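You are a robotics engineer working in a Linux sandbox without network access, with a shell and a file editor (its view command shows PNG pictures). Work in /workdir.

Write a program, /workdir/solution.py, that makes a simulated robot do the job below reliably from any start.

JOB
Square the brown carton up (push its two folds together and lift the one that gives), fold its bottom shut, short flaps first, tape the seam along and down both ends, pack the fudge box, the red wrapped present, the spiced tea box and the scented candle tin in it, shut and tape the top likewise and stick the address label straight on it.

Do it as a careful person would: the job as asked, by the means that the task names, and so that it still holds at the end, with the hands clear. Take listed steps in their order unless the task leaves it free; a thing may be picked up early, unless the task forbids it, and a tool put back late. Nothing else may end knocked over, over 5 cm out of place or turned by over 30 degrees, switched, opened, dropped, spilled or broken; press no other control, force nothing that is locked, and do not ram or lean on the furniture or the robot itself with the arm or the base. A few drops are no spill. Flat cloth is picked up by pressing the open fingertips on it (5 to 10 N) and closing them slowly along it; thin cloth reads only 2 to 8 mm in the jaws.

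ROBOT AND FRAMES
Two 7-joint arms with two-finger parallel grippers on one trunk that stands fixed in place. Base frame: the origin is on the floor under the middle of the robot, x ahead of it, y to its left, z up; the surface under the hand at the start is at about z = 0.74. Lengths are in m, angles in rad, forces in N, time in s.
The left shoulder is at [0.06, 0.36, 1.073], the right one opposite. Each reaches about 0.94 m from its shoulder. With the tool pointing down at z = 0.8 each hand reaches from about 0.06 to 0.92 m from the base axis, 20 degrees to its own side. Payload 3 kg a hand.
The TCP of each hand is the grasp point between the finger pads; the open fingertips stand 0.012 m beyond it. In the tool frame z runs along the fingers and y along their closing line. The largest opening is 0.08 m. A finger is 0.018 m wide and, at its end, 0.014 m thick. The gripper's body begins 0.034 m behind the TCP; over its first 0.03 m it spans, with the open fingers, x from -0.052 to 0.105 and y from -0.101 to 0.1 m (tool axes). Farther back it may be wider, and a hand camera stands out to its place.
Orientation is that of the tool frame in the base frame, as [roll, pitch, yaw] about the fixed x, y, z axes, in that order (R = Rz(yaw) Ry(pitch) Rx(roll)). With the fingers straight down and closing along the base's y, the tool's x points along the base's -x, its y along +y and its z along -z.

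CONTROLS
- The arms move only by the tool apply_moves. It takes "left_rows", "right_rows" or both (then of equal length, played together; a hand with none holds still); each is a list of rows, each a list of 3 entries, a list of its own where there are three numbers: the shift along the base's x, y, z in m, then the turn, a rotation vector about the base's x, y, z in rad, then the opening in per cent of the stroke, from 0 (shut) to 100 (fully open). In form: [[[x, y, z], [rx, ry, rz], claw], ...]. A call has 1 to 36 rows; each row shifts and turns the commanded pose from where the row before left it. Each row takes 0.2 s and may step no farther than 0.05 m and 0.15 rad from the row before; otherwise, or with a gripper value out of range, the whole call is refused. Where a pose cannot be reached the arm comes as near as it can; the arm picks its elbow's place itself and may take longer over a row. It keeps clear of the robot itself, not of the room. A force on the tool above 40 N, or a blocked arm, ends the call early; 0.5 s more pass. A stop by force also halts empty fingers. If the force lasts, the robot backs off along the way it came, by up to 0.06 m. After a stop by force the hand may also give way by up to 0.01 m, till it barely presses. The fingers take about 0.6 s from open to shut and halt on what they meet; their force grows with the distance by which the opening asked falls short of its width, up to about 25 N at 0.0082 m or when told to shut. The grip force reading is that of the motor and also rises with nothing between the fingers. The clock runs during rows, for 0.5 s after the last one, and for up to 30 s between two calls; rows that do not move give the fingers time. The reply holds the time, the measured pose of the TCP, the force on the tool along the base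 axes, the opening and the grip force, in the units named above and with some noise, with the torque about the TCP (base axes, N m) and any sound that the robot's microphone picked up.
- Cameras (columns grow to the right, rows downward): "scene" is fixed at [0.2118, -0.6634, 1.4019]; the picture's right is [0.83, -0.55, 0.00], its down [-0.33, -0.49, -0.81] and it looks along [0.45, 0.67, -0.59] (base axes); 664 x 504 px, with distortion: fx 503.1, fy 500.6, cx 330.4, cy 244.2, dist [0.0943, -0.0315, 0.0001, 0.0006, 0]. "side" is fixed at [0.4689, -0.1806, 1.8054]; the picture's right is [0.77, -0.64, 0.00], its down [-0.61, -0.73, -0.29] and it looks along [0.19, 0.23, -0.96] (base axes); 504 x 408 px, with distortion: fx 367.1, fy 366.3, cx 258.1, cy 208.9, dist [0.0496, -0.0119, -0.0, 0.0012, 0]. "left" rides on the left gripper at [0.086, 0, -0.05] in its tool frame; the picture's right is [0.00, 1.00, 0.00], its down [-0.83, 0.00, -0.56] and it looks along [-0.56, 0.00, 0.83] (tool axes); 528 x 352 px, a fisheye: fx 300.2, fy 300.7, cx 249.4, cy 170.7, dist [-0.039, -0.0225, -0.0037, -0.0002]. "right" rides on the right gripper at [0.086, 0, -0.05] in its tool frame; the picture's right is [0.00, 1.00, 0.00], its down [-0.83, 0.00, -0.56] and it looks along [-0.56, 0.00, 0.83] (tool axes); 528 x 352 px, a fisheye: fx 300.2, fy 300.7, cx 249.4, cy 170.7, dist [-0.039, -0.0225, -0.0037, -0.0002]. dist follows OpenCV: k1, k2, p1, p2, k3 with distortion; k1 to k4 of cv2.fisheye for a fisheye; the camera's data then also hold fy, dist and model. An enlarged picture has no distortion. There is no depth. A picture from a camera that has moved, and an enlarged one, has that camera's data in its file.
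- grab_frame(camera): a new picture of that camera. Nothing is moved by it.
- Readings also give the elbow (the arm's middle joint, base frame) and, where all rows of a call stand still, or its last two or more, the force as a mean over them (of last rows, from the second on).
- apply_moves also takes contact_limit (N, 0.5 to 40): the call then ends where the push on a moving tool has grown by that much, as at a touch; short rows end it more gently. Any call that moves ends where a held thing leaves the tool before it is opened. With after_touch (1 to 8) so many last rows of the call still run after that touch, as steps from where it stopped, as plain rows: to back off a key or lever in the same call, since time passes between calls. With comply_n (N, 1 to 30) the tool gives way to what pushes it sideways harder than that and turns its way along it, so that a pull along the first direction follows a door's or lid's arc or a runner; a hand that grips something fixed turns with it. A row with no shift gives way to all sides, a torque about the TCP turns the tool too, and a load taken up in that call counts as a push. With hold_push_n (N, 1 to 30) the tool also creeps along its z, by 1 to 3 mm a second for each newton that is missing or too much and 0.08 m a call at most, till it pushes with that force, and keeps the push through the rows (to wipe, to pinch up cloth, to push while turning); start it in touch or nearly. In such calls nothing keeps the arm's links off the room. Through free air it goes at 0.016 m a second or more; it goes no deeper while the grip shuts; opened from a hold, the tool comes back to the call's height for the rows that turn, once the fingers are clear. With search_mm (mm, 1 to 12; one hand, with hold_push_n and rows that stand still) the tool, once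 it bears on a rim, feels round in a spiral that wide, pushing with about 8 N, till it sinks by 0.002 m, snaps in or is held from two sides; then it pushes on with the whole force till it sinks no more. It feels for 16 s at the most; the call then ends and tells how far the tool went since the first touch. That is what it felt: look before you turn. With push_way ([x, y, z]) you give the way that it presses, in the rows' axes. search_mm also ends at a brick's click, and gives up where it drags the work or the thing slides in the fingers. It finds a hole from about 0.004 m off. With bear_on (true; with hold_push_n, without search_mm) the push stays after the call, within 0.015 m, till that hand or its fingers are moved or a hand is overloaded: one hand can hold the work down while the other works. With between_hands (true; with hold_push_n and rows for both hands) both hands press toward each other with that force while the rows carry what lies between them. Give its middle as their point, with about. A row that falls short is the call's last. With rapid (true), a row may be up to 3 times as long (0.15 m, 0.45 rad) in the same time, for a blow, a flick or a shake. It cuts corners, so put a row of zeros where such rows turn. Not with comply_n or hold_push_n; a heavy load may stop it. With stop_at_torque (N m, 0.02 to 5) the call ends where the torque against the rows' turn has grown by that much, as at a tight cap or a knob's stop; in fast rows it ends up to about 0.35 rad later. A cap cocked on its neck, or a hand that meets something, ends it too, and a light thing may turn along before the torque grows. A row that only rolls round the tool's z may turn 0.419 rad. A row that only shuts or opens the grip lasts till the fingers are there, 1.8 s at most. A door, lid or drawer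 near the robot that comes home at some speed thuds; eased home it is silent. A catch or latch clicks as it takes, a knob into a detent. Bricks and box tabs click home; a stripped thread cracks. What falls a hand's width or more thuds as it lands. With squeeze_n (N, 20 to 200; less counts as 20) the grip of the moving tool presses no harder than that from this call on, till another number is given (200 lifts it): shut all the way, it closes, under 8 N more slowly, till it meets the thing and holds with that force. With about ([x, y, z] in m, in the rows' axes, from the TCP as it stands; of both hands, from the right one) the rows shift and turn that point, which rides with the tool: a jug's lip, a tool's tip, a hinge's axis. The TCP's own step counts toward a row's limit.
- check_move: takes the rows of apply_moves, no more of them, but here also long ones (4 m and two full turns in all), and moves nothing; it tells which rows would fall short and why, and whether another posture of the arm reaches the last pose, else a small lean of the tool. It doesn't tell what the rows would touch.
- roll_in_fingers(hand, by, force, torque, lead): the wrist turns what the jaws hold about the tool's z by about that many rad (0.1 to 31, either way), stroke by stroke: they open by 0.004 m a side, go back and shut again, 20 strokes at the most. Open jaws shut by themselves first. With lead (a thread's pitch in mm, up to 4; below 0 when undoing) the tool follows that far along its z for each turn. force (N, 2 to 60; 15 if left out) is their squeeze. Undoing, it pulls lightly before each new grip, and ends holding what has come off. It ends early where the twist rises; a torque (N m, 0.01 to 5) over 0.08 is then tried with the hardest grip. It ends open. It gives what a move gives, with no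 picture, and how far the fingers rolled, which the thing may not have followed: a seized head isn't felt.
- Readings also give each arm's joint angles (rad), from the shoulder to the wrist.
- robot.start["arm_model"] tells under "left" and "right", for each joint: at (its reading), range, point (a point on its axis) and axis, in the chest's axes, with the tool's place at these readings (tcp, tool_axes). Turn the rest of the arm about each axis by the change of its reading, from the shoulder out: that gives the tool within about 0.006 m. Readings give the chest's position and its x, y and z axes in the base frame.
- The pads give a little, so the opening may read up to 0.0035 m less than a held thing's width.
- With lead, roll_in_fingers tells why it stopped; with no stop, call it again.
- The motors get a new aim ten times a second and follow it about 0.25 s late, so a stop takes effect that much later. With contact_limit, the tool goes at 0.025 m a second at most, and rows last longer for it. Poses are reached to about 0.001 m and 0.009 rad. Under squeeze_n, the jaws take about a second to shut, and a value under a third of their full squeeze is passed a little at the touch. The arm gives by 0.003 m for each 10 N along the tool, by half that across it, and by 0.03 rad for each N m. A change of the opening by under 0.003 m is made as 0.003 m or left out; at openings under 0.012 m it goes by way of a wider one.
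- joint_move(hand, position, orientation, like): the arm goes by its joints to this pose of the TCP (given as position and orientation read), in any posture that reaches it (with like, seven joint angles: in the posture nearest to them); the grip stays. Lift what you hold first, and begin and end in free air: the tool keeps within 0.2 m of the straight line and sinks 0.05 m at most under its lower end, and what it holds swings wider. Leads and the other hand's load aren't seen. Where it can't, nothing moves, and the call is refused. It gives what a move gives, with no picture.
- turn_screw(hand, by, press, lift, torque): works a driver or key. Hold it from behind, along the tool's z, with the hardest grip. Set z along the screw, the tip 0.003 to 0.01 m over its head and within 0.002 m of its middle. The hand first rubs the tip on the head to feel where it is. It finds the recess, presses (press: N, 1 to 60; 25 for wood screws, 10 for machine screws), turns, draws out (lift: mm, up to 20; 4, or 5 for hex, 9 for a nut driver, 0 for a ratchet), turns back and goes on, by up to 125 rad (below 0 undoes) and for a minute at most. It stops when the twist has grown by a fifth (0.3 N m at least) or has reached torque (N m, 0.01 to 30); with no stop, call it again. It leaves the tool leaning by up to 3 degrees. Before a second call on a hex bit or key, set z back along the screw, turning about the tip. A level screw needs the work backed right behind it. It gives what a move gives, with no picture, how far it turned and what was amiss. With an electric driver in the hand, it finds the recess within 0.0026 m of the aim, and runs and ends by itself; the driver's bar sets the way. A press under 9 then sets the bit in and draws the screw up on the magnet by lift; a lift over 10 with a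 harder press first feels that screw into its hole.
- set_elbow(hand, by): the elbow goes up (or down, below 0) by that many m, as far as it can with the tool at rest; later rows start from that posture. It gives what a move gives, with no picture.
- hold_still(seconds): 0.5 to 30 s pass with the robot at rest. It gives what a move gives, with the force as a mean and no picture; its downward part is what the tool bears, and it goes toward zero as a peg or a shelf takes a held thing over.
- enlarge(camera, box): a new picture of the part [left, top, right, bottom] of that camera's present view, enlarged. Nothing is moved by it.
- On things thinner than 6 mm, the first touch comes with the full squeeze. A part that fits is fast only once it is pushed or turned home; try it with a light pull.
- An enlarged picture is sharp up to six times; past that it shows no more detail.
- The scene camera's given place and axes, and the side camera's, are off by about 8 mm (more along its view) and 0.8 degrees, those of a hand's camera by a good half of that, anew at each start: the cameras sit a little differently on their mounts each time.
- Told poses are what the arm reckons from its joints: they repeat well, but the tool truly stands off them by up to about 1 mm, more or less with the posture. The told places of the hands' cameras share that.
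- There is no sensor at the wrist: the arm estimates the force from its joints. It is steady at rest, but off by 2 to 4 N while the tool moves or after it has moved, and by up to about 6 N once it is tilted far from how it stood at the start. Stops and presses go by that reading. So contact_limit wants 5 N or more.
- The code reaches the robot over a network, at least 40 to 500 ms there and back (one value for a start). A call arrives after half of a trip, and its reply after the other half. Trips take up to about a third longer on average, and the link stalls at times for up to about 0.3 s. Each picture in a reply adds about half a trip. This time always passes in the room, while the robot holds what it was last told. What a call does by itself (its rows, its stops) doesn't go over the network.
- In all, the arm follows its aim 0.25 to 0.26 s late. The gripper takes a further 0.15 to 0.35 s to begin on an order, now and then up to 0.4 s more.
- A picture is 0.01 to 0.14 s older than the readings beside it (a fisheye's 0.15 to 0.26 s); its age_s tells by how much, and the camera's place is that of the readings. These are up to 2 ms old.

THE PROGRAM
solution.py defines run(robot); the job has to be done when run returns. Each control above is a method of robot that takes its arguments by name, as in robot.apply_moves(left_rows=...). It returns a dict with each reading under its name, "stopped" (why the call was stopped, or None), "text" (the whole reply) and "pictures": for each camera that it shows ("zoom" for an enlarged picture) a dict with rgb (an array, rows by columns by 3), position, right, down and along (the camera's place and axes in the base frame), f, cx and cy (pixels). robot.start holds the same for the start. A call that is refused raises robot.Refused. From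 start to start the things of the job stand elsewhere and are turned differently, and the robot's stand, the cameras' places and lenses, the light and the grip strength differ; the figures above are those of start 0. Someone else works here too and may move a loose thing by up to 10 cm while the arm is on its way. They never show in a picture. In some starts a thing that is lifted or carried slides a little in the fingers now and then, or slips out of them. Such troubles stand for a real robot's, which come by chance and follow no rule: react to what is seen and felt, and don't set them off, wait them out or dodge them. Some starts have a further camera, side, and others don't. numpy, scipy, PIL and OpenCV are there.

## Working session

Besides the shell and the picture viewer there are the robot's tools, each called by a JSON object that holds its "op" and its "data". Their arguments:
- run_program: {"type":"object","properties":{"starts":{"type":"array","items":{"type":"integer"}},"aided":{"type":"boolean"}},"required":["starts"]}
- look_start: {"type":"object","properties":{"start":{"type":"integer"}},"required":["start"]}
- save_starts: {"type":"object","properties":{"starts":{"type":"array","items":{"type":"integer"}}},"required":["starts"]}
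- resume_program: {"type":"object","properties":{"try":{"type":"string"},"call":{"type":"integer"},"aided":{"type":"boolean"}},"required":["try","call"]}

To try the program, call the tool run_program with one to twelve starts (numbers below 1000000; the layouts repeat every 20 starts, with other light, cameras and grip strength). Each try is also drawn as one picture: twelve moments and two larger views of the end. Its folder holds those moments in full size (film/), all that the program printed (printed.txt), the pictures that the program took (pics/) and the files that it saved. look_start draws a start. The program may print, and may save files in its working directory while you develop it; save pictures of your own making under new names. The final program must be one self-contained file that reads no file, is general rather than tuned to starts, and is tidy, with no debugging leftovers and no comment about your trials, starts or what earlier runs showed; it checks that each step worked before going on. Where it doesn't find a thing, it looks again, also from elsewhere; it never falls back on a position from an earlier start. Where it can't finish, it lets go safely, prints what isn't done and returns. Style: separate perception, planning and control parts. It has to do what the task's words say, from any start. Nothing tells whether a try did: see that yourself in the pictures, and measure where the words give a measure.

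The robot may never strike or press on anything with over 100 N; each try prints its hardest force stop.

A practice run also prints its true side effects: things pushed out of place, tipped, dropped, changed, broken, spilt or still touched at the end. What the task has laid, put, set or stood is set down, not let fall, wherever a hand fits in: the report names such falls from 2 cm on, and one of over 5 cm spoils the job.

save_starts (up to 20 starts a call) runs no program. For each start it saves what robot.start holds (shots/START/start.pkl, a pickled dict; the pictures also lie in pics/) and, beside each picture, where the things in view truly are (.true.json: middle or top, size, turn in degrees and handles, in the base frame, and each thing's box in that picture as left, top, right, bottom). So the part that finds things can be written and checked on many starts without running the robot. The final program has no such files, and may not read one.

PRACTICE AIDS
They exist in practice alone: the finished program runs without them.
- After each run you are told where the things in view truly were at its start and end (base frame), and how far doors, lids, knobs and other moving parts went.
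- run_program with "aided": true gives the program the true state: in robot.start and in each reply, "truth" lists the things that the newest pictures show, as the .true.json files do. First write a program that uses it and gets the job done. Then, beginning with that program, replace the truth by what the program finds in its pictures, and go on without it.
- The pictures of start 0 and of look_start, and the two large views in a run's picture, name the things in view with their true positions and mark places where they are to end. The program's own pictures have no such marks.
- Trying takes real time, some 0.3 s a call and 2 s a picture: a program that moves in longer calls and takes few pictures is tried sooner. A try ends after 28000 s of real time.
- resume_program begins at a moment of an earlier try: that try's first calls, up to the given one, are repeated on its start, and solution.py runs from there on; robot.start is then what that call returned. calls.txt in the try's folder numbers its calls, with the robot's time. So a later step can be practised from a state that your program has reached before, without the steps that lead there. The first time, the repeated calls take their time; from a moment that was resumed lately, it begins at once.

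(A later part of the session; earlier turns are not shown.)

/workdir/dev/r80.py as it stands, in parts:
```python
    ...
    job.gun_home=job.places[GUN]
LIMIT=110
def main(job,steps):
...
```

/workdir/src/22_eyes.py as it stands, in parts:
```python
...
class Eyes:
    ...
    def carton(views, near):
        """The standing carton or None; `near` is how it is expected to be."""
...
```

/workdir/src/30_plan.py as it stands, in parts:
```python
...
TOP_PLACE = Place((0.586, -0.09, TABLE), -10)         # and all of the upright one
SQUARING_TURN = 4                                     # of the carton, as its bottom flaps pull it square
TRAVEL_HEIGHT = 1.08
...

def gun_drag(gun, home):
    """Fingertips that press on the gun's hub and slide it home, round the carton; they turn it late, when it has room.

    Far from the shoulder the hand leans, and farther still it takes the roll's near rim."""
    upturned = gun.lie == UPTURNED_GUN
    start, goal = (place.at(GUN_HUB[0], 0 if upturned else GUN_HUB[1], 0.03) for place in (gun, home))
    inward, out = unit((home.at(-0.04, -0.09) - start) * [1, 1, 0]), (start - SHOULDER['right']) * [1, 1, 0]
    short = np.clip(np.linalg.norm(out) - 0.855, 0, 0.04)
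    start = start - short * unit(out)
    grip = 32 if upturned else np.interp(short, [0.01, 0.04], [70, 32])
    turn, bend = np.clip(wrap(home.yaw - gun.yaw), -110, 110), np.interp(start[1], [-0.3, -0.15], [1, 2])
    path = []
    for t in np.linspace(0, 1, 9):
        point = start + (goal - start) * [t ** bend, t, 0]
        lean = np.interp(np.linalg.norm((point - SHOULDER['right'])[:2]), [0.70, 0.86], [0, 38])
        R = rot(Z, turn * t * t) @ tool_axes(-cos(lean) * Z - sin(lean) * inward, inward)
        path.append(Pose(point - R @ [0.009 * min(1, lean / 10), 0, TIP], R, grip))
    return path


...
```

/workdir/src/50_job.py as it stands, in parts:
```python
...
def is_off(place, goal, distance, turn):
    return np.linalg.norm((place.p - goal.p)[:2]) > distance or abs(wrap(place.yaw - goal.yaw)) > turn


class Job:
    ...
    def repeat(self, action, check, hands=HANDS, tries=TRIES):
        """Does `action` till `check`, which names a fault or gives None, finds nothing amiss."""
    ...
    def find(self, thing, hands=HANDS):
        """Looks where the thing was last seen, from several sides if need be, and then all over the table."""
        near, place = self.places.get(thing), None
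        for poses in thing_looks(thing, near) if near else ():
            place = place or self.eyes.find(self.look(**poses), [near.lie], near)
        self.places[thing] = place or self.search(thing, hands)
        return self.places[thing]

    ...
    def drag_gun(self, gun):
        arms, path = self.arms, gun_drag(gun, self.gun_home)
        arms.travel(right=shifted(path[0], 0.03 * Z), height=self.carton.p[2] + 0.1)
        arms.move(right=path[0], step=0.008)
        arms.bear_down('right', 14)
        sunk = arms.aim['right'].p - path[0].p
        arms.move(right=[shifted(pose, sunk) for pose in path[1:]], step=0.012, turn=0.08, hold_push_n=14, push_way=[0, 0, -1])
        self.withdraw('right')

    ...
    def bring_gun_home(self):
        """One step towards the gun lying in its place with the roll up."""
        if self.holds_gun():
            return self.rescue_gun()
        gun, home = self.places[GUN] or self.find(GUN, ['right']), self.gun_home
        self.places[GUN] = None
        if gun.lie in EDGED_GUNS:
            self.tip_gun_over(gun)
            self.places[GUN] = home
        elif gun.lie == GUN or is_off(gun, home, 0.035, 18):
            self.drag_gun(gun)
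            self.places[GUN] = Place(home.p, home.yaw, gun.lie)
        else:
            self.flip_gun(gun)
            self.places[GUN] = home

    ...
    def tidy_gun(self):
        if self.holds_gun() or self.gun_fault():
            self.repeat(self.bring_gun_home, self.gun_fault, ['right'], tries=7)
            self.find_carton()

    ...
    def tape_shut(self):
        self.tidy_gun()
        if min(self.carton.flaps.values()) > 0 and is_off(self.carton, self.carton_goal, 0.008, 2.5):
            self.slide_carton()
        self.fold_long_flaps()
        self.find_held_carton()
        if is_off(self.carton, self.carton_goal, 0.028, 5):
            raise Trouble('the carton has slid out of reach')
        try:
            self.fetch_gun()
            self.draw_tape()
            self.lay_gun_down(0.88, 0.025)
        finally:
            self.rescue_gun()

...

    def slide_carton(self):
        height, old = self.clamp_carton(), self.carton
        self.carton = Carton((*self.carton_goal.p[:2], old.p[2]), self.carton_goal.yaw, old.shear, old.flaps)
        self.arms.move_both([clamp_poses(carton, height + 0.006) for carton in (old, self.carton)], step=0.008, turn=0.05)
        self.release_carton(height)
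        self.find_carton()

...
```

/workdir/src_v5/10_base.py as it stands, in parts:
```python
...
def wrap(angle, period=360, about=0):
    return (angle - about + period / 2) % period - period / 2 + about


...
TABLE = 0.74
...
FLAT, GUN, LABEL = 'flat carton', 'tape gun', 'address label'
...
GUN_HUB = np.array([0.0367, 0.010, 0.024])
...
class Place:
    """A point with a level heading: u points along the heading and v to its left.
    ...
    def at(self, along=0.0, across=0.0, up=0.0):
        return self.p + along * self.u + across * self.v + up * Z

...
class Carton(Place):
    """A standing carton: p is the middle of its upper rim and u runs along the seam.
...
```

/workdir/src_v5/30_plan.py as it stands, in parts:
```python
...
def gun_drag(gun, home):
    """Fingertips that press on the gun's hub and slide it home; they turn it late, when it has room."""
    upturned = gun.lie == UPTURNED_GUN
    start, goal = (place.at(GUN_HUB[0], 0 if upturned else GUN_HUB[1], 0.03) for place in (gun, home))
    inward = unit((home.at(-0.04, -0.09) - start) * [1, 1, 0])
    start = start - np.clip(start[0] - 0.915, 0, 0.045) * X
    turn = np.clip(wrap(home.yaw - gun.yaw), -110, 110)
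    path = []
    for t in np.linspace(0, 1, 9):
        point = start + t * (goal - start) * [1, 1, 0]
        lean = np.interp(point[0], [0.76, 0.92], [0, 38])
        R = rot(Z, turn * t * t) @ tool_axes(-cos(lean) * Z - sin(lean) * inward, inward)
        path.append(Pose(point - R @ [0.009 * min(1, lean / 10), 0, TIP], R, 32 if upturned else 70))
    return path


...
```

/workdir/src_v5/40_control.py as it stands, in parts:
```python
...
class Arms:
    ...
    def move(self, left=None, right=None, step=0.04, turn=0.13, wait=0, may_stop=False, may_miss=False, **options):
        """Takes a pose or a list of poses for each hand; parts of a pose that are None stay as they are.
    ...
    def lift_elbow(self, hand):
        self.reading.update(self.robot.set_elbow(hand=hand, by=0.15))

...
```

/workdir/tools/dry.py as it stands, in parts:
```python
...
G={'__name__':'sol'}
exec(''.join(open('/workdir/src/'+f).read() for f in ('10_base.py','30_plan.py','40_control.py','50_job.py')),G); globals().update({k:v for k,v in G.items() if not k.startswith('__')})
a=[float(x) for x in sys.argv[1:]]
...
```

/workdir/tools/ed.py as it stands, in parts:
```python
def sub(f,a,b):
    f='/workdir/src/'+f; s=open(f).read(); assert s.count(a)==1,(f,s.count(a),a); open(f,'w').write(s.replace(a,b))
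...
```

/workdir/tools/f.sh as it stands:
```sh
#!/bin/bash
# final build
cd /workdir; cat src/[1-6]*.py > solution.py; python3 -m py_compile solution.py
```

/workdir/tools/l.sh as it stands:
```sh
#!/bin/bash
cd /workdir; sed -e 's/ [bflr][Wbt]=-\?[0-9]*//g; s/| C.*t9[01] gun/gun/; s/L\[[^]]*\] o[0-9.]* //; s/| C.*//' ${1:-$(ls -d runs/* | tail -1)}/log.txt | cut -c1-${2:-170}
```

```bash
cd /workdir; grep -v '^SEE' runs/111_start80/log.txt | sed -e 's/ [bflr][Wbt]=-\?[0-9]*//g; s/L\[[^]]*\] o[0-9.]* //' | cut -c1-210 | sed -n 7,32p
```

```text
117 t265 look:1245 R[-3, 1, -1] o80.1 q-0.22 g0 | C[0.63, -0.007, 0.866] y170.0 t90 gun[0.916, -0.062, 0.769] y110.0 t0
118 t266 look:1245 R[-1, 0, 0] o80.1 q-0.05 g0 | C[0.63, -0.007, 0.866] y170.0 t90 gun[0.916, -0.062, 0.769] y110.0 t0
120 t269 look:1245 R[-1, 0, -1] o80.1 q-0.04 g0 | C[0.63, -0.007, 0.866] y170.0 t90 gun[0.916, -0.062, 0.769] y110.0 t0
122 t273 look:1245 R[-1, 1, -1] o80.1 q-0.18 g0 | C[0.63, -0.007, 0.866] y170.0 t90 gun[0.916, -0.062, 0.769] y110.0 t0 right hand out of reach, approached as far as the arm can: row 10 (row 10: the arm would m
123 t273 look:1245 R[-1, 0, 0] o80.1 q-0.18 g0 | C[0.63, -0.007, 0.866] y170.0 t90 gun[0.916, -0.062, 0.769] y110.0 t0 right hand out of reach, approached as far as the arm can: row 1 (row 1: the arm would meet
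124 t274 look:1245 R[-1, 0, 0] o80.1 q-0.18 g0 | C[0.63, -0.007, 0.866] y170.0 t90 gun[0.916, -0.062, 0.769] y110.0 t0 right hand out of reach, approached as far as the arm can: row 1 (row 1: the arm would meet
125 t275 look:1245 R[-1, 0, 0] o80.1 q-0.18 g0 | C[0.63, -0.007, 0.866] y170.0 t90 gun[0.916, -0.062, 0.769] y110.0 t0 right hand out of reach, approached as far as the arm can: row 1 (row 1: the arm would meet
126 t276 look:1245 R[-1, 0, -1] o80.1 q-0.19 g0 | C[0.63, -0.007, 0.866] y170.0 t90 gun[0.916, -0.062, 0.769] y110.0 t0 right hand out of reach, approached as far as the arm can: row 1 (row 1: the arm would mee
127 t276 look:1245 R[-1, 1, -1] o80.1 q-0.17 g0 | C[0.63, -0.007, 0.866] y170.0 t90 gun[0.916, -0.062, 0.769] y110.0 t0 right hand out of reach, approached as far as the arm can: row 1 (row 1: the arm would mee
128 t277 look:1245 R[-1, 0, -1] o80.1 q-0.17 g0 | C[0.63, -0.007, 0.866] y170.0 t90 gun[0.916, -0.062, 0.769] y110.0 t0 right hand out of reach, approached as far as the arm can: row 1 (row 1: the arm would mee
129 t278 look:1245 R[-1, 0, -1] o80.1 q-0.17 g0 | C[0.63, -0.007, 0.866] y170.0 t90 gun[0.916, -0.062, 0.769] y110.0 t0 right hand out of reach, approached as far as the arm can: row 1 (row 1: the arm would mee
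130 t279 look:1245 R[-1, 1, -1] o80.1 q-0.18 g0 | C[0.63, -0.007, 0.866] y170.0 t90 gun[0.916, -0.062, 0.769] y110.0 t0 right hand out of reach, approached as far as the arm can: row 1 (row 1: the arm would mee
132 t285 drag_gun:1441 R[-1, -1, -1] o26.0 q0.11 g0 | C[0.63, -0.008, 0.866] y170.0 t90 gun[0.916, -0.062, 0.769] y110.0 t0 the right forearm leant on something, up to 6 N
133 t286 drag_gun:1442 R[-1, 1, 1] o26.0 q0.21 g0 | C[0.631, -0.005, 0.867] y170.0 t90 gun[0.916, -0.062, 0.769] y110.0 t0 !! stopped in row 4 (right hand): the arm was blocked (hand on something outside); the 
PRINT Trouble: stopped in row 4 (right hand): the arm was blocked (hand on something outside); the commanded pose is now the measured one
134 t288 withdraw:1239 R[1, 1, -1] o26.0 q0.23 g0 | C[0.63, 0.002, 0.866] y172.0 t90 gun[0.916, -0.062, 0.769] y110.0 t0 the right wrist leant on something, up to 11 N hardest press of base, trunk or arm so far
135 t292 look:1245 R[-2, 2, -1] o80.1 q-0.02 g0 | C[0.63, 0.002, 0.866] y172.0 t90 hardest press of base, trunk or arm so far: 46 N
136 t293 look:1245 R[-1, 0, -1] o80.1 q-0.01 g0 | C[0.63, 0.002, 0.866] y172.0 t90 hardest press of base, trunk or arm so far: 46 N
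138 t297 look:1245 R[0, 0, 0] o80.1 q0.00 g0 | C[0.63, 0.002, 0.866] y172.0 t90 hardest press of base, trunk or arm so far: 46 N
140 t300 look:1245 R[0, 1, -2] o80.1 q0.01 g0 | C[0.63, 0.002, 0.866] y172.0 t90 hardest press of base, trunk or arm so far: 46 N
142 t313 look:1245 R[-2, 0, 0] o80.1 q0.06 g0 | C[0.63, 0.002, 0.866] y172.0 t90 gun[0.916, -0.062, 0.769] y110.0 t0 hardest press of base, trunk or arm so far: 46 N
144 t316 look:1245 R[-1, 2, -2] o80.1 q-0.06 g0 | C[0.63, 0.002, 0.866] y172.0 t90 gun[0.916, -0.062, 0.769] y110.0 t0 hardest press of base, trunk or arm so far: 46 N
146 t319 look:1245 R[1, 0, 0] o80.1 q0.15 g0 | C[0.63, 0.002, 0.866] y172.0 t90 gun[0.916, -0.062, 0.769] y110.0 t0 right hand out of reach, approached as far as the arm can: row 9 (row 9: the arm would meet th
147 t320 look:1245 R[1, 0, -1] o80.1 q0.14 g0 | C[0.63, 0.002, 0.866] y172.0 t90 gun[0.916, -0.062, 0.769] y110.0 t0 right hand out of reach, approached as far as the arm can: row 1 (row 1: the arm would meet t
148 t320 look:1245 R[1, 0, -1] o80.1 q0.15 g0 | C[0.63, 0.002, 0.866] y172.0 t90 gun[0.916, -0.062, 0.769] y110.0 t0 right hand out of reach, approached as far as the arm can: row 1 (row 1: the arm would meet t
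149 t321 look:1245 R[1, 1, -1] o80.1 q0.14 g0 | C[0.63, 0.002, 0.866] y172.0 t90 gun[0.916, -0.062, 0.769] y110.0 t0 right hand out of reach, approached as far as the arm can: row 1 (row 1: the arm would meet t
```

View /workdir/runs/111_start80/film.png

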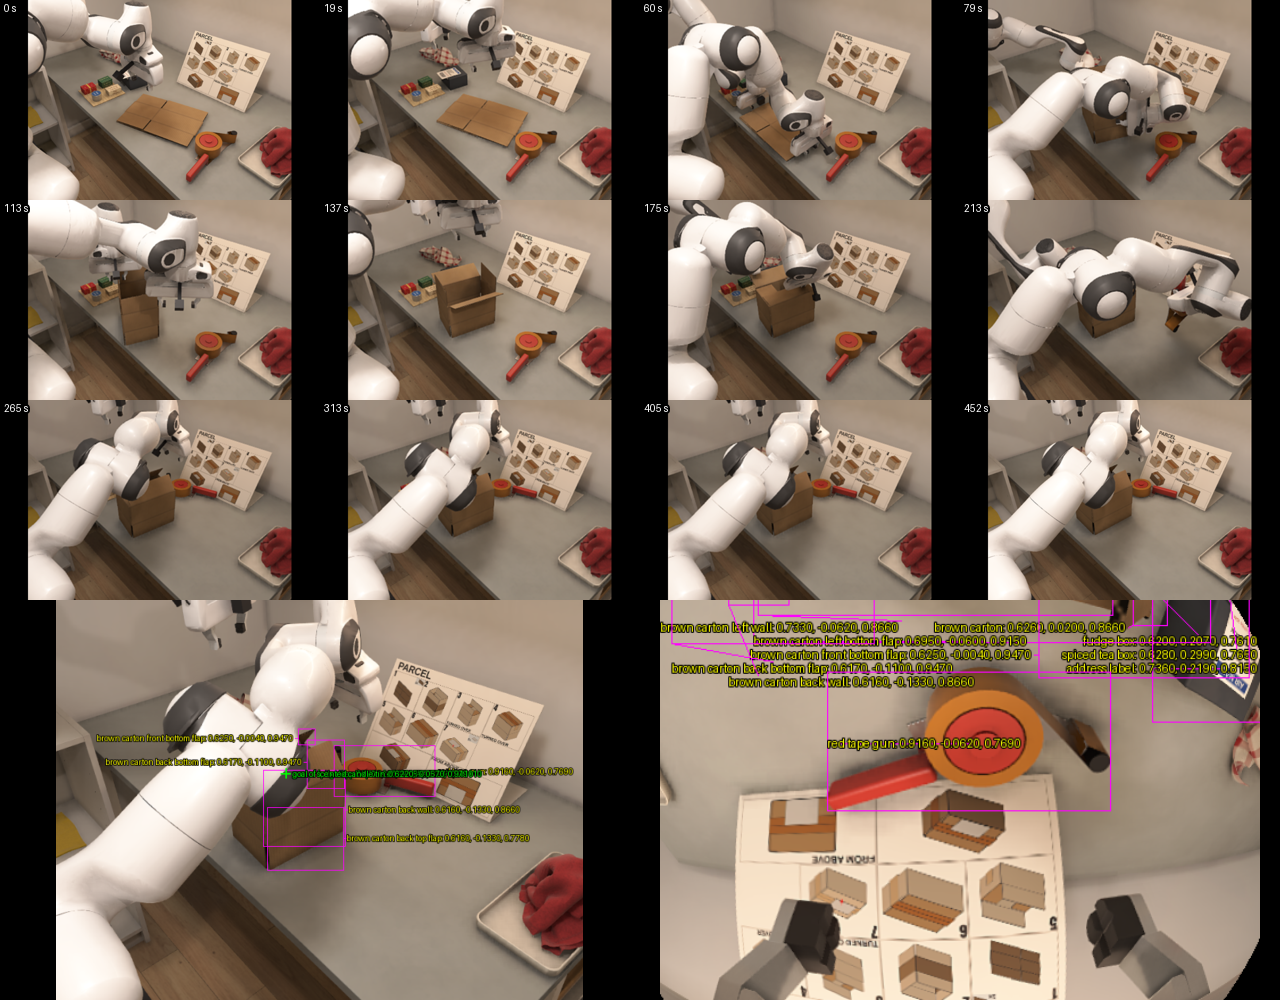

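```bash
cd /workdir; grep -m1 '^123 ' runs/111_start80/log.txt | grep -o 'right hand out.*'; cat > /tmp/e.py <<'E'
exec(open('/workdir/tools/ed.py').read())
sub('30_plan.py',"slide it home, round the carton; they","slide it home; they")
sub('30_plan.py',"    turn, bend = np.clip(wrap(home.yaw - gun.yaw), -110, 110), np.interp(start[1], [-0.3, -0.15], [1, 2])\n","    turn = np.clip(wrap(home.yaw - gun.yaw), -110, 110)\n")
sub('30_plan.py',"point = start + (goal - start) * [t ** bend, t, 0]","point = start + t * (goal - start) * [1, 1, 0]")
sub('30_plan.py',"SQUARING_TURN = 4 ","ASIDE_PLACE = Place((0.53, -0.055, TABLE), -10)       # where the right arm reaches past it\nSQUARING_TURN = 4 ")
sub('30_plan.py','''def gun_drag(gun, home):''','''def is_behind(gun, carton):
    x, y, _ = gun.at(*GUN_HUB)
    return x > carton.p[0] + 0.15 and y > -0.24


def gun_drag(gun, home):''')
sub('50_job.py','''        gun, home = self.places[GUN] or self.find(GUN, ['right']), self.gun_home
''','''        gun, home = self.places[GUN] or self.find(GUN, ['right']), self.gun_home
        if is_behind(gun, self.carton) and is_off(self.carton, ASIDE_PLACE, 0.03, 15):
            self.slide_carton(ASIDE_PLACE)
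''')
sub('50_job.py',"self.repeat(self.bring_gun_home, self.gun_fault, ['right'], tries=7)","self.repeat(self.bring_gun_home, self.gun_fault, tries=7)")
sub('50_job.py',"            self.slide_carton()\n","            self.slide_carton(self.carton_goal)\n")
sub('50_job.py',"def slide_carton(self):","def slide_carton(self, goal):")
sub('50_job.py',"self.carton = Carton((*self.carton_goal.p[:2], old.p[2]), self.carton_goal.yaw, old.shear, old.flaps)","self.carton = Carton((*goal.p[:2], old.p[2]), goal.yaw, old.shear, old.flaps)")
sub('50_job.py','''height=self.carton.p[2] + 0.1)
        arms.move(right=path[0], step=0.008)''','''height=self.carton.p[2] + 0.1)
        arms.lift_elbow('right')
        arms.move(right=path[0], step=0.008)''')
E
python3 /tmp/e.py; sed -i 's/LIMIT=110/LIMIT=130/' dev/r80.py; tools/b.sh dev/r80.py
```

```text
right hand out of reach, approached as far as the arm can: row 1 (row 1: the arm would meet the other arm; short by 0.013 m and 0.105 rad)
```

{"op": "resume_program", "data": {"try": "110_start80", "call": 104}}

```text
start 80: the program ran to its end; ended at 506 s after 131 calls; force stops 0; side effects: none; picture: runs/112_start80/film.png
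truly, at the start (base frame, m): brown carton middle [0.653, -0.055, 0.742], turned -70.0 degrees; fudge box middle [0.62, 0.207, 0.761], turned -6.0 degrees; brown carton inside top [0.611, -0.071, 0.818], turned -70.0 degrees; red wrapped present middle [0.528, 0.307, 0.763], turned -4.0 degrees; spiced tea box middle [0.628, 0.299, 0.765], turned -1.0 degrees; scented candle tin middle [0.522, 0.213, 0.764], turned -94.0 degrees; address label middle [0.736, 0.219, 0.815], turned -101.0 degrees; brown carton back bottom flap middle [0.622, -0.227, 0.751], turned to 0.0 degrees (shut 90.0, open 0.0); plywood mat middle [0.575, 0.256, 0.743], turned -94.0 degrees; brown carton front bottom flap middle [0.57, -0.086, 0.742], turned to 0.0 degrees (shut 90.0, open 0.0); brown carton right bottom flap middle [0.638, -0.258, 0.744], turned to -0.0 degrees (shut 90.0, open 0.0); brown carton left bottom flap middle [0.561, -0.052, 0.748], turned to 0.0 degrees (shut 90.0, open 0.0); brown carton back wall middle [0.705, -0.196, 0.751], turned to 178.0 degrees (shut 90.0, open 0.0); brown carton right wall middle [0.718, -0.229, 0.744], turned to 2.0 degrees (shut 90.0, open 0.0); label feeder middle [0.761, 0.214, 0.777], turned -101.0 degrees; brown carton left wall middle [0.641, -0.022, 0.748], turned to 2.0 degrees (shut 90.0, open 0.0)
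truly, at the end (base frame, m): brown carton middle [0.632, -0.013, 0.866], turned 169.0 degrees; fudge box middle [0.62, 0.207, 0.761], turned -6.0 degrees; brown carton inside top [0.618, -0.088, 0.911], turned 169.0 degrees; red wrapped present middle [0.528, 0.307, 0.763], turned -4.0 degrees; spiced tea box middle [0.628, 0.299, 0.765], turned -1.0 degrees; scented candle tin middle [0.522, 0.213, 0.764], turned -94.0 degrees; address label middle [0.736, 0.219, 0.815], turned -101.0 degrees; brown carton back bottom flap middle [0.606, -0.141, 0.947], turned to 37.5 degrees (shut 90.0, open 0.0); brown carton front bottom flap middle [0.628, -0.036, 0.947], turned to 37.8 degrees (shut 90.0, open 0.0); brown carton right bottom flap middle [0.545, -0.074, 0.916], turned to 86.3 degrees (shut 90.0, open 0.0); brown carton left bottom flap middle [0.69, -0.102, 0.916], turned to 86.4 degrees (shut 90.0, open 0.0); brown carton back wall middle [0.602, -0.163, 0.866], turned to 90.6 degrees (shut 90.0, open 0.0); brown carton right wall middle [0.507, -0.067, 0.866], turned to 89.4 degrees (shut 90.0, open 0.0); brown carton back top flap middle [0.602, -0.163, 0.778], turned to 0.8 degrees (shut 90.0, open 0.0)
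truly, parts that move: brown carton back bottom flap turns from 90 (shut) to 0 (open) degrees: 0 at the start, 0 to 90.3 on the way, 37.5 at the end; brown carton front bottom flap turns from 90 (shut) to 0 (open) degrees: 0 at the start, 0 to 90.3 on the way, 37.8 at the end; brown carton right bottom flap turns from 90 (shut) to 0 (open) degrees: -0 at the start, -0 to 90 on the way, 86.3 at the end; brown carton left bottom flap turns from 90 (shut) to 0 (open) degrees: 0 at the start, 0 to 90 on the way, 86.4 at the end; brown carton back wall turns from 90 (shut) to 0 (open) degrees: 178 at the start, 90.6 to 178 on the way, 90.6 at the end; brown carton right wall turns from 90 (shut) to 0 (open) degrees: 2 at the start, 2 to 89.4 on the way, 89.4 at the end; brown carton left wall turns from 90 (shut) to 0 (open) degrees: 2 at the start, 2 to 89.2 on the way, 89.2 at the end; brown carton back top flap turns from 90 (shut) to 0 (open) degrees: 1.2 at the start, -1.5 to 1.3 on the way, 0.8 at the end
Fault: the tape gun does not lie in its place
Trouble: the tape gun has slid in the jaws
Fault: the flaps did not stay shut
SystemError('too many calls')
```

```bash
cd /workdir; sed -e 's/ [bflr][Wbt]=-\?[0-9]*//g; s/L\[[^]]*\] o[0-9.]* //; s/| C.*t9[01] gun/gun/; s/| C.*t9[01]//; s/ q.* g[0-9]* / /' runs/112_start80/log.txt | grep -v ' look:' | cut -c1-150 | sed -n 4,75p
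```

```text
SEE tape gun  3 ['e0.98 c1.00', 'e0.63 c0.94'] [ 0.9144 -0.0601  0.769 ] 111.6 
SEE tape gun  3 ['e0.97 c1.00', 'e0.54 c0.85'] [ 0.9166 -0.0607  0.769 ] 111.2 
131 t286 clamp_carton:1608 R[0, -2, 0] o63.9 | 
132 t288 clamp_carton:1609 R[1, -2, 1] o63.9 | 
133 t289 clamp_carton:1610 R[-2, -11, 0] o63.9 | 
134 t292 slide_carton:1625 R[-2, -13, -2] o63.9 | 
135 t293 release_carton:1618 R[-2, -14, 1] o63.9 | 
136 t294 release_carton:1619 R[-2, -1, -1] o63.9 | 
137 t296 release_carton:1620 R[1, -2, -1] o63.9 | 
141 t308 joint_move right [-1.295, 0.867, 2.187, 2.011, -0.663, 1.6, -0.124] [1.161, -0.445, -0.6, 2.058, -0.208, 1.384, -0.506]
SEE carton 2 ['e0.91 c0.90'] [ 0.5294 -0.0543  0.9165] y-10.1 s-1.2 [85, 88, 39, 37] 
142 t313 drag_gun:1447 R[-1, 0, 0] o25.7 | 
143 t314 set_elbow [0.564, 1.206, -0.447, 0.949, 1.215, 0.784, -1.368] [0.485, 1.173, -0.283, 0.962, 1.051, 0.721, -1.339] right hand out of reach, ap
144 t316 drag_gun:1449 R[-1, 0, -1] o25.7 | 
145 t318 drag_gun:1450 R[-5, 1, 13] o25.3 | 
146 t326 drag_gun:1452 R[1, 1, 15] o25.0 | 
147 t327 drag_gun:1452 R[-1, 2, 12] o25.3 | 
148 t330 withdraw:1245 R[-1, 1, -2] o25.7 | 
SEE tape gun  1 ['e1.00 c1.00'] [ 0.658  -0.4533  0.769 ] 22.8 
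PRINT Fault: the tape gun does not lie in its place
152 t338 drag_gun:1447 R[-2, 0, 0] o55.9 | 
153 t339 set_elbow [0.534, 0.717, -0.698, 1.864, 0.634, 0.799, -1.417] [0.031, 0.572, -0.148, 1.895, 0.126, 0.684, -1.103] right hand out of reach, ap
154 t341 drag_gun:1449 R[-1, 0, 1] o55.9 | 
155 t343 drag_gun:1450 R[-6, 0, 14] o56.3 | 
156 t345 drag_gun:1452 R[1, -4, 14] o56.3 | 
157 t348 withdraw:1245 R[1, 0, 0] o55.9 | 
SEE tape gun  1 ['e0.99 c1.00'] [ 0.6473 -0.4189  0.769 ] 10.4 
SEE carton 2 ['e0.92 c0.93'] [ 0.5297 -0.0542  0.9165] y-10.1 s-1.0 [86, 88, 38, 37] 
164 t362 clamp_carton:1608 R[0, -1, -1] o63.9 | 
165 t364 clamp_carton:1609 R[0, -3, -1] o63.9 | 
166 t366 clamp_carton:1610 R[-3, -12, 0] o63.9 | 
167 t369 slide_carton:1625 R[-1, -11, 0] o63.9 | 
168 t370 release_carton:1618 R[-1, -12, 0] o63.9 | 
169 t371 release_carton:1619 R[0, -2, -2] o63.9 | 
170 t372 release_carton:1620 R[1, -2, -1] o63.9 | 
SEE carton 2 ['e0.92 c0.90'] [ 0.6156 -0.0865  0.9165] y-10.7 s-1.3 [87, 89, 38, 37] 
174 t383 fold_long_flaps:1429 R[-1, 0, -1] o0.0 | 
175 t385 fold_long_flaps:1431 R[-2, 0, -2] o0.0 | 
176 t387 fold_long_flaps:1432 R[-2, -1, 3] o0.0 | 
177 t388 fold_long_flaps:1433 R[0, -2, 4] o0.0 | 
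178 t391 fold_long_flaps:1434 R[-4, -1, 19] o0.0 | 
179 t394 fold_long_flaps:1435 R[-4, -2, 18] o0.0 | 
180 t395 fold_long_flaps:1436 R[-3, -2, 17] o0.0 | 
181 t397 fold_long_flaps:1437 R[-4, -3, 18] o0.0 | 
182 t398 fold_long_flaps:1438 R[-4, -4, 18] o0.0 | 
183 t398 fold_long_flaps:1439 R[1, 0, -1] o0.0 | 
184 t401 fold_long_flaps:1440 R[1, 0, -1] o0.0 | 
SEE carton 1 ['e0.88 c0.97', 'e0.72 c1.00'] [ 0.6192 -0.0734  0.9165] y-8.8 s-0.2 [90, 90, 90, 89] 
SEE tape gun  1 ['e0.99 c1.00'] [ 0.6478 -0.4189  0.769 ] 10.5 
190 t413 hover_over:1288 R[-2, 0, -1] o44.0 | 
SEE tape gun  1 ['e0.70 c0.83'] [ 0.6512 -0.4192  0.769 ] 10.6 
192 t415 fetch_gun:1531 R[-2, 1, 0] o44.0 | 
193 t417 fetch_gun:1532 R[-1, 0, 0] o21.9 | 
194 t419 fetch_gun:1536 R[0, 1, -8] o21.9 | 
195 t424 fetch_gun:1537 R[-1, -3, 0] o24.0 | 
196 t427 fetch_gun:1538 R[0, -3, -5] o21.9 | 
197 t428 fetch_gun:1539 R[0, -1, -4] o21.9 | 
199 t430 rescue_gun:1497 R[0, -2, -4] o21.9 | 
200 t437 lay_gun_down:1487 R[-1, -1, -6] o21.9 | 
201 t441 lay_gun_down:1488 R[1, 1, -3] o21.9 | 
202 t444 lay_gun_down:1489 R[0, 0, 0] o47.9 | 
PRINT Trouble: the tape gun has slid in the jaws
203 t445 withdraw:1245 R[-1, 0, -1] o47.9 | 
204 t449 withdraw:1245 R[-1, -1, -1] o47.9 | 
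SEE carton 2 ['e0.82 c0.94', 'e0.75 c0.89'] [ 0.6167 -0.0737  0.9165] y-8.3 s-0.1 [87, 89, 85, 38] 
PRINT Fault: the flaps did not stay shut
SEE tape gun  1 ['e0.99 c1.00'] [ 0.707  -0.4066  0.769 ] 11.4 
214 t465 drag_gun:1447 R[-1, 2, -1] o55.9 | 
215 t466 set_elbow [0.12, 0.707, -0.188, 1.663, 0.173, 0.787, -0.956] [0.12, 0.705, -0.188, 1.665, 0.173, 0.787, -0.956] right hand out of reach, appr
216 t467 drag_gun:1449 R[-3, -1, 0] o55.9 | 
217 t470 drag_gun:1450 R[-8, -1, 14] o55.9 | 
218 t472 drag_gun:1452 R[3, 2, 13] o55.8 | 
```

```bash
cd /workdir; tools/f.sh; cp solution.py old/final_113.py; cat /tmp/c.py; python3 /tmp/c.py 110_start78 110_start8{1,2,3,4,5,6,7,8,9}
```

```text
import sys,cv2,glob,json,numpy as np
# crop the near-end looks of runs
ims=[]
for d in sys.argv[1:]:
    for f in sorted(glob.glob('/workdir/runs/%s/pics/*left.json'%d)):
        j=json.load(open(f)); a=np.array(j['along'])
        if abs(a[2]+0.574)<0.45 and abs(np.degrees(np.arctan2(a[1],a[0]))+50)<2.5:
            im=cv2.imread(f[:-4]+'png')[60:200,170:370]; im=cv2.resize(im,None,fx=1.5,fy=1.5,interpolation=cv2.INTER_CUBIC)
            cv2.putText(im,d[-2:]+' '+f[-13:-10],(3,13),0,0.45,(0,255,255),1); ims.append(im)
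ims+=[ims[0]*0]*(-len(ims)%5)
cv2.imwrite('/tmp/m.png',np.vstack([np.hstack(ims[i:i+5]) for i in range(0,len(ims),5)]))
```

View /tmp/m.png

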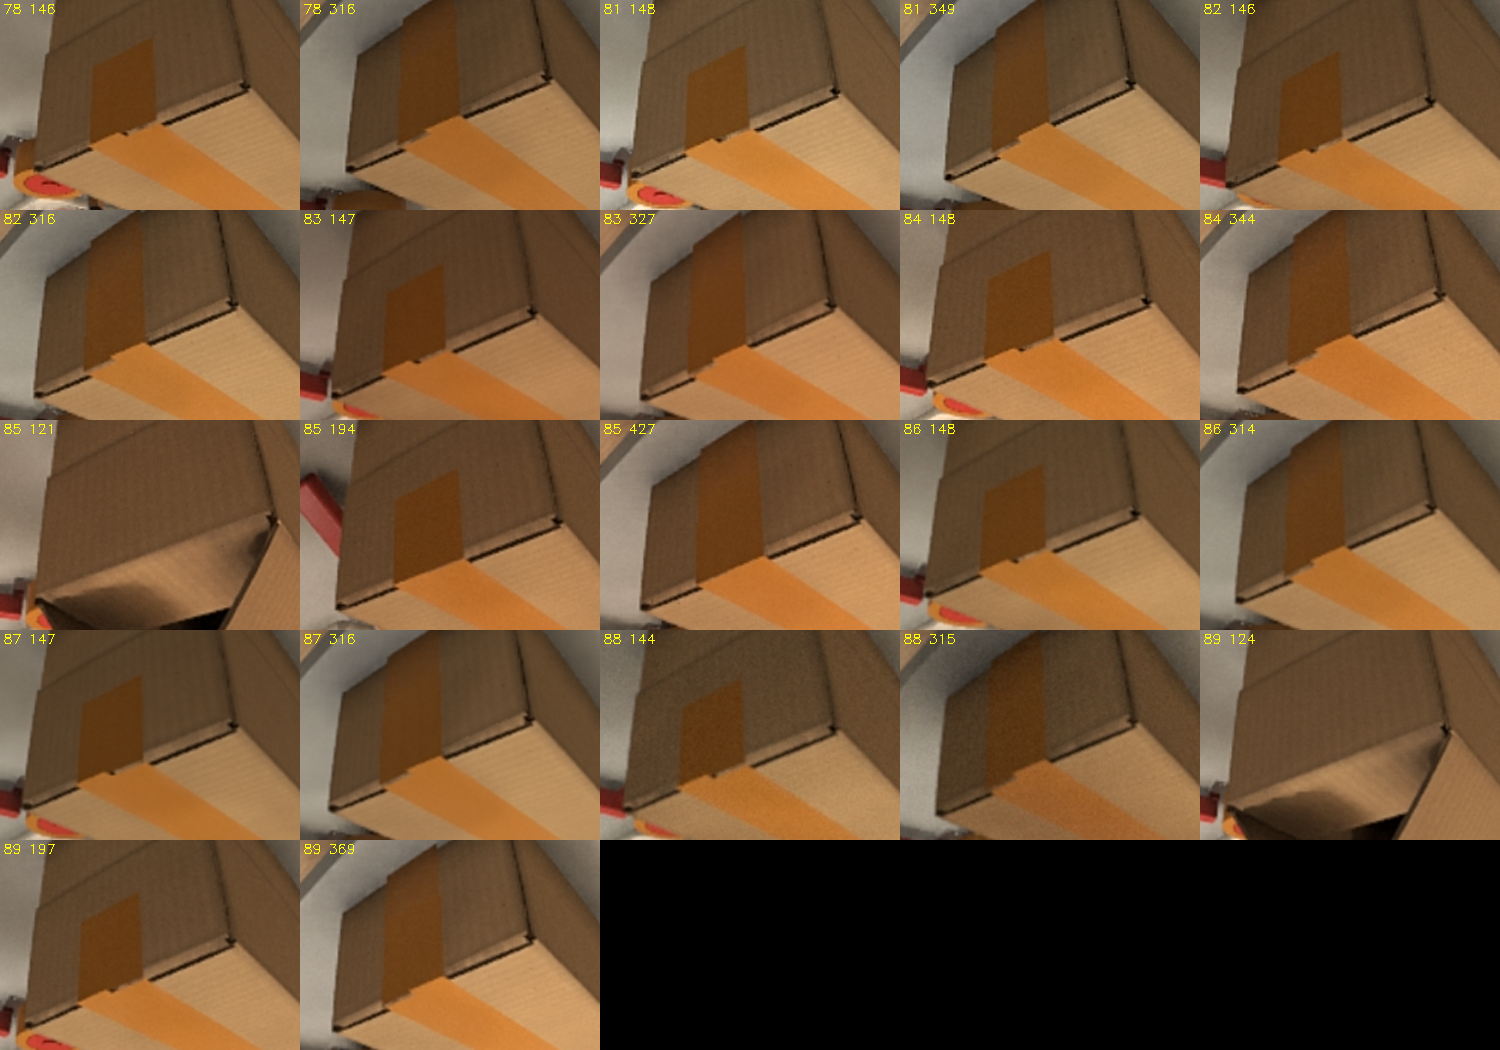

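{"op": "run_program", "data": {"starts": [90,91,92,93,94,95,96,97,98,99,100,101]}}

```text
start 90: the program ran to its end; ended at 706 s after 312 calls; force stops 0; side effects: none; picture: runs/113_start90/film.png
truly, at the start (base frame, m): brown carton middle [0.649, -0.072, 0.742], turned -71.0 degrees; fudge box middle [0.621, 0.202, 0.761], turned -4.0 degrees; brown carton inside top [0.607, -0.087, 0.818], turned -71.0 degrees; red wrapped present middle [0.526, 0.299, 0.763], turned -2.0 degrees; spiced tea box middle [0.625, 0.294, 0.765], turned 1.0 degrees; scented candle tin middle [0.523, 0.205, 0.764], turned -92.0 degrees; address label middle [0.767, 0.231, 0.815], turned -88.0 degrees; brown carton left bottom flap middle [0.557, -0.067, 0.748], turned to 0.0 degrees (shut 90.0, open 0.0); brown carton front bottom flap middle [0.565, -0.101, 0.742], turned to 0.0 degrees (shut 90.0, open 0.0); brown carton back bottom flap middle [0.614, -0.243, 0.751], turned to 0.0 degrees (shut 90.0, open 0.0); plywood mat middle [0.574, 0.25, 0.743], turned -92.0 degrees; brown carton left wall middle [0.638, -0.039, 0.748], turned to 2.0 degrees (shut 90.0, open 0.0); brown carton back wall middle [0.698, -0.214, 0.751], turned to 178.0 degrees (shut 90.0, open 0.0); brown carton left top flap middle [0.718, -0.011, 0.748], turned to 0.0 degrees (shut 90.0, open 0.0); brown carton front top flap middle [0.733, -0.043, 0.742], turned to 0.0 degrees (shut 90.0, open 0.0); brown carton back top flap middle [0.782, -0.185, 0.751], turned to 0.0 degrees (shut 90.0, open 0.0)
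truly, at the end (base frame, m): brown carton middle [0.602, -0.014, 0.792], turned -8.0 degrees; fudge box middle [0.658, -0.103, 0.762], turned -97.0 degrees; brown carton inside top [0.591, -0.09, 0.748], turned -8.0 degrees; red wrapped present middle [0.531, -0.082, 0.764], turned -96.0 degrees; spiced tea box middle [0.592, -0.111, 0.762], turned -98.0 degrees; scented candle tin middle [0.601, -0.046, 0.762], turned 170.0 degrees; address label middle [0.598, -0.056, 0.845], turned -98.0 degrees; plywood mat middle [0.574, 0.25, 0.743], turned -92.0 degrees; red tape gun middle [0.651, -0.414, 0.769], turned 5.0 degrees; brown carton back top flap middle [0.592, -0.129, 0.843], turned to 90.2 degrees (shut 90.0, open 0.0); brown carton back wall middle [0.587, -0.166, 0.792], turned to 92.5 degrees (shut 90.0, open 0.0); sponge middle [0.28, 0.588, 0.876]; brown carton left top flap middle [0.522, -0.078, 0.839], turned to 90.0 degrees (shut 90.0, open 0.0); brown carton right top flap middle [0.667, -0.102, 0.839], turned to 90.0 degrees (shut 90.0, open 0.0); brown carton front top flap middle [0.597, -0.051, 0.843], turned to 90.3 degrees (shut 90.0, open 0.0); label feeder middle [0.793, 0.232, 0.777], turned -88.0 degrees
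truly, parts that move: brown carton left bottom flap turns from 90 (shut) to 0 (open) degrees: 0 at the start, 0 to 124.2 on the way, 89.7 at the end; brown carton front bottom flap turns from 90 (shut) to 0 (open) degrees: 0 at the start, -78.5 to 90.3 on the way, 90 at the end; brown carton back bottom flap turns from 90 (shut) to 0 (open) degrees: 0 at the start, -62.6 to 90.3 on the way, 90 at the end; brown carton left wall turns from 90 (shut) to 0 (open) degrees: 2 at the start, 2 to 134.7 on the way, 87.5 at the end; brown carton back wall turns from 90 (shut) to 0 (open) degrees: 178 at the start, 45.3 to 178 on the way, 92.5 at the end; brown carton left top flap turns from 90 (shut) to 0 (open) degrees: 0 at the start, -66.3 to 123 on the way, 90 at the end; brown carton front top flap turns from 90 (shut) to 0 (open) degrees: 0 at the start, -78.4 to 90.3 on the way, 90.3 at the end; brown carton back top flap turns from 90 (shut) to 0 (open) degrees: 0 at the start, -61.3 to 90.3 on the way, 90.2 at the end
The carton is packed, taped and labelled.

start 91: the program ran to its end; ended at 904 s after 390 calls; force stops 0; side effects: none; picture: runs/113_start91/film.png
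truly, at the start (base frame, m): brown carton middle [0.631, -0.077, 0.742], turned -97.0 degrees; fudge box middle [0.629, 0.206, 0.761], turned -5.0 degrees; brown carton inside top [0.587, -0.072, 0.818], turned -97.0 degrees; red wrapped present middle [0.537, 0.306, 0.763], turned -3.0 degrees; spiced tea box middle [0.637, 0.298, 0.765], turned 0.0 degrees; scented candle tin middle [0.531, 0.212, 0.764], turned -93.0 degrees; address label middle [0.758, 0.224, 0.815], turned -108.0 degrees; brown carton back wall middle [0.613, -0.226, 0.751], turned to 178.0 degrees (shut 90.0, open 0.0); brown carton back top flap middle [0.701, -0.237, 0.751], turned to 0.0 degrees (shut 90.0, open 0.0); brown carton back bottom flap middle [0.525, -0.215, 0.751], turned to 0.0 degrees (shut 90.0, open 0.0); red tape gun middle [0.653, -0.416, 0.769], turned 8.0 degrees; brown carton front top flap middle [0.72, -0.088, 0.742], turned to 0.0 degrees (shut 90.0, open 0.0); brown carton left wall middle [0.636, -0.042, 0.748], turned to 2.0 degrees (shut 90.0, open 0.0); brown carton front bottom flap middle [0.543, -0.066, 0.742], turned to 0.0 degrees (shut 90.0, open 0.0); brown carton left top flap middle [0.72, -0.053, 0.748], turned to 0.0 degrees (shut 90.0, open 0.0); plywood mat middle [0.584, 0.255, 0.743], turned -93.0 degrees
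truly, at the end (base frame, m): brown carton middle [0.601, -0.016, 0.792], turned -10.0 degrees; fudge box middle [0.654, -0.11, 0.762], turned -101.0 degrees; brown carton inside top [0.587, -0.091, 0.748], turned -10.0 degrees; red wrapped present middle [0.524, -0.084, 0.764], turned -98.0 degrees; spiced tea box middle [0.585, -0.116, 0.762], turned -100.0 degrees; scented candle tin middle [0.597, -0.052, 0.762], turned 162.0 degrees; address label middle [0.595, -0.055, 0.845], turned -100.0 degrees; plywood mat middle [0.584, 0.255, 0.743], turned -93.0 degrees; red tape gun middle [0.654, -0.416, 0.769], turned 8.0 degrees; brown carton back top flap middle [0.587, -0.13, 0.843], turned to 90.2 degrees (shut 90.0, open 0.0); brown carton back wall middle [0.58, -0.168, 0.792], turned to 92.5 degrees (shut 90.0, open 0.0); sponge middle [0.28, 0.588, 0.876]; brown carton left top flap middle [0.518, -0.077, 0.839], turned to 90.0 degrees (shut 90.0, open 0.0); brown carton right top flap middle [0.663, -0.106, 0.839], turned to 90.0 degrees (shut 90.0, open 0.0); label feeder middle [0.782, 0.216, 0.777], turned -108.0 degrees; brown carton front top flap middle [0.594, -0.053, 0.843], turned to 90.3 degrees (shut 90.0, open 0.0)
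truly, parts that move: brown carton back wall turns from 90 (shut) to 0 (open) degrees: 178 at the start, 45 to 178 on the way, 92.5 at the end; brown carton back top flap turns from 90 (shut) to 0 (open) degrees: 0 at the start, -62.6 to 90.3 on the way, 90.2 at the end; brown carton back bottom flap turns from 90 (shut) to 0 (open) degrees: 0 at the start, -62.6 to 90.3 on the way, 90 at the end; brown carton front top flap turns from 90 (shut) to 0 (open) degrees: 0 at the start, -79 to 90.3 on the way, 90.3 at the end; brown carton left wall turns from 90 (shut) to 0 (open) degrees: 2 at the start, 2 to 135 on the way, 87.5 at the end; brown carton front bottom flap turns from 90 (shut) to 0 (open) degrees: 0 at the start, -79.3 to 90.3 on the way, 90 at the end; brown carton left top flap turns from 90 (shut) to 0 (open) degrees: 0 at the start, -67.9 to 123.9 on the way, 90 at the end; brown carton left bottom flap turns from 90 (shut) to 0 (open) degrees: 0 at the start, 0 to 126.7 on the way, 89.7 at the end
Trouble: a pose was out of reach
Fault: there is no tape on the near end and the far end
The carton is packed, taped and labelled.

start 92: the program ran to its end; ended at 1033 s after 462 calls; force stops 0; side effects: none; picture: runs/113_start92/film.png
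truly, at the start (base frame, m): brown carton middle [0.66, -0.052, 0.742], turned -82.0 degrees; fudge box middle [0.635, 0.21, 0.761], turned 5.0 degrees; brown carton inside top [0.616, -0.058, 0.818], turned -82.0 degrees; red wrapped present middle [0.527, 0.292, 0.763], turned 7.0 degrees; spiced tea box middle [0.626, 0.301, 0.765], turned 10.0 degrees; scented candle tin middle [0.537, 0.199, 0.764], turned -83.0 degrees; address label middle [0.774, 0.197, 0.815], turned -74.0 degrees; brown carton back bottom flap middle [0.592, -0.213, 0.751], turned to 0.0 degrees (shut 90.0, open 0.0); brown carton front bottom flap middle [0.572, -0.064, 0.742], turned to 0.0 degrees (shut 90.0, open 0.0); brown carton left bottom flap middle [0.571, -0.029, 0.748], turned to 0.0 degrees (shut 90.0, open 0.0); brown carton back wall middle [0.68, -0.201, 0.751], turned to 178.0 degrees (shut 90.0, open 0.0); plywood mat middle [0.582, 0.25, 0.743], turned -83.0 degrees; brown carton left wall middle [0.656, -0.018, 0.748], turned to 2.0 degrees (shut 90.0, open 0.0); brown carton back top flap middle [0.768, -0.189, 0.751], turned to 0.0 degrees (shut 90.0, open 0.0); red tape gun middle [0.655, -0.402, 0.769], turned 14.0 degrees; brown carton front top flap middle [0.748, -0.041, 0.742], turned to 0.0 degrees (shut 90.0, open 0.0)
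truly, at the end (base frame, m): brown carton middle [0.595, -0.011, 0.792], turned -8.0 degrees; fudge box middle [0.65, -0.1, 0.762], turned -99.0 degrees; brown carton inside top [0.584, -0.087, 0.748], turned -8.0 degrees; red wrapped present middle [0.521, -0.081, 0.764], turned -97.0 degrees; spiced tea box middle [0.584, -0.11, 0.762], turned -98.0 degrees; scented candle tin middle [0.593, -0.045, 0.762], turned 178.0 degrees; address label middle [0.59, -0.052, 0.845], turned -98.0 degrees; plywood mat middle [0.582, 0.25, 0.743], turned -83.0 degrees; red tape gun middle [0.667, -0.412, 0.769], turned 19.0 degrees; brown carton back top flap middle [0.583, -0.126, 0.843], turned to 90.2 degrees (shut 90.0, open 0.0); brown carton back wall middle [0.578, -0.164, 0.792], turned to 92.0 degrees (shut 90.0, open 0.0); sponge middle [0.28, 0.588, 0.876]; brown carton left top flap middle [0.514, -0.076, 0.839], turned to 90.0 degrees (shut 90.0, open 0.0); brown carton right top flap middle [0.659, -0.1, 0.839], turned to 90.0 degrees (shut 90.0, open 0.0); brown carton front top flap middle [0.59, -0.049, 0.843], turned to 90.3 degrees (shut 90.0, open 0.0); brown carton left wall middle [0.476, -0.072, 0.792], turned to 88.0 degrees (shut 90.0, open 0.0)
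truly, parts that move: brown carton back bottom flap turns from 90 (shut) to 0 (open) degrees: 0 at the start, -62.5 to 90.3 on the way, 90 at the end; brown carton front bottom flap turns from 90 (shut) to 0 (open) degrees: 0 at the start, -78.8 to 90.3 on the way, 90 at the end; brown carton left bottom flap turns from 90 (shut) to 0 (open) degrees: 0 at the start, 0 to 123.9 on the way, 89.7 at the end; brown carton back wall turns from 90 (shut) to 0 (open) degrees: 178 at the start, 45 to 178 on the way, 92 at the end; brown carton left wall turns from 90 (shut) to 0 (open) degrees: 2 at the start, 2 to 135 on the way, 88 at the end; brown carton back top flap turns from 90 (shut) to 0 (open) degrees: 0 at the start, -62.2 to 90.3 on the way, 90.2 at the end; brown carton front top flap turns from 90 (shut) to 0 (open) degrees: 0 at the start, -79 to 90.3 on the way, 90.3 at the end; brown carton right bottom flap turns from 90 (shut) to 0 (open) degrees: -0 at the start, -0 to 123.4 on the way, 89.7 at the end
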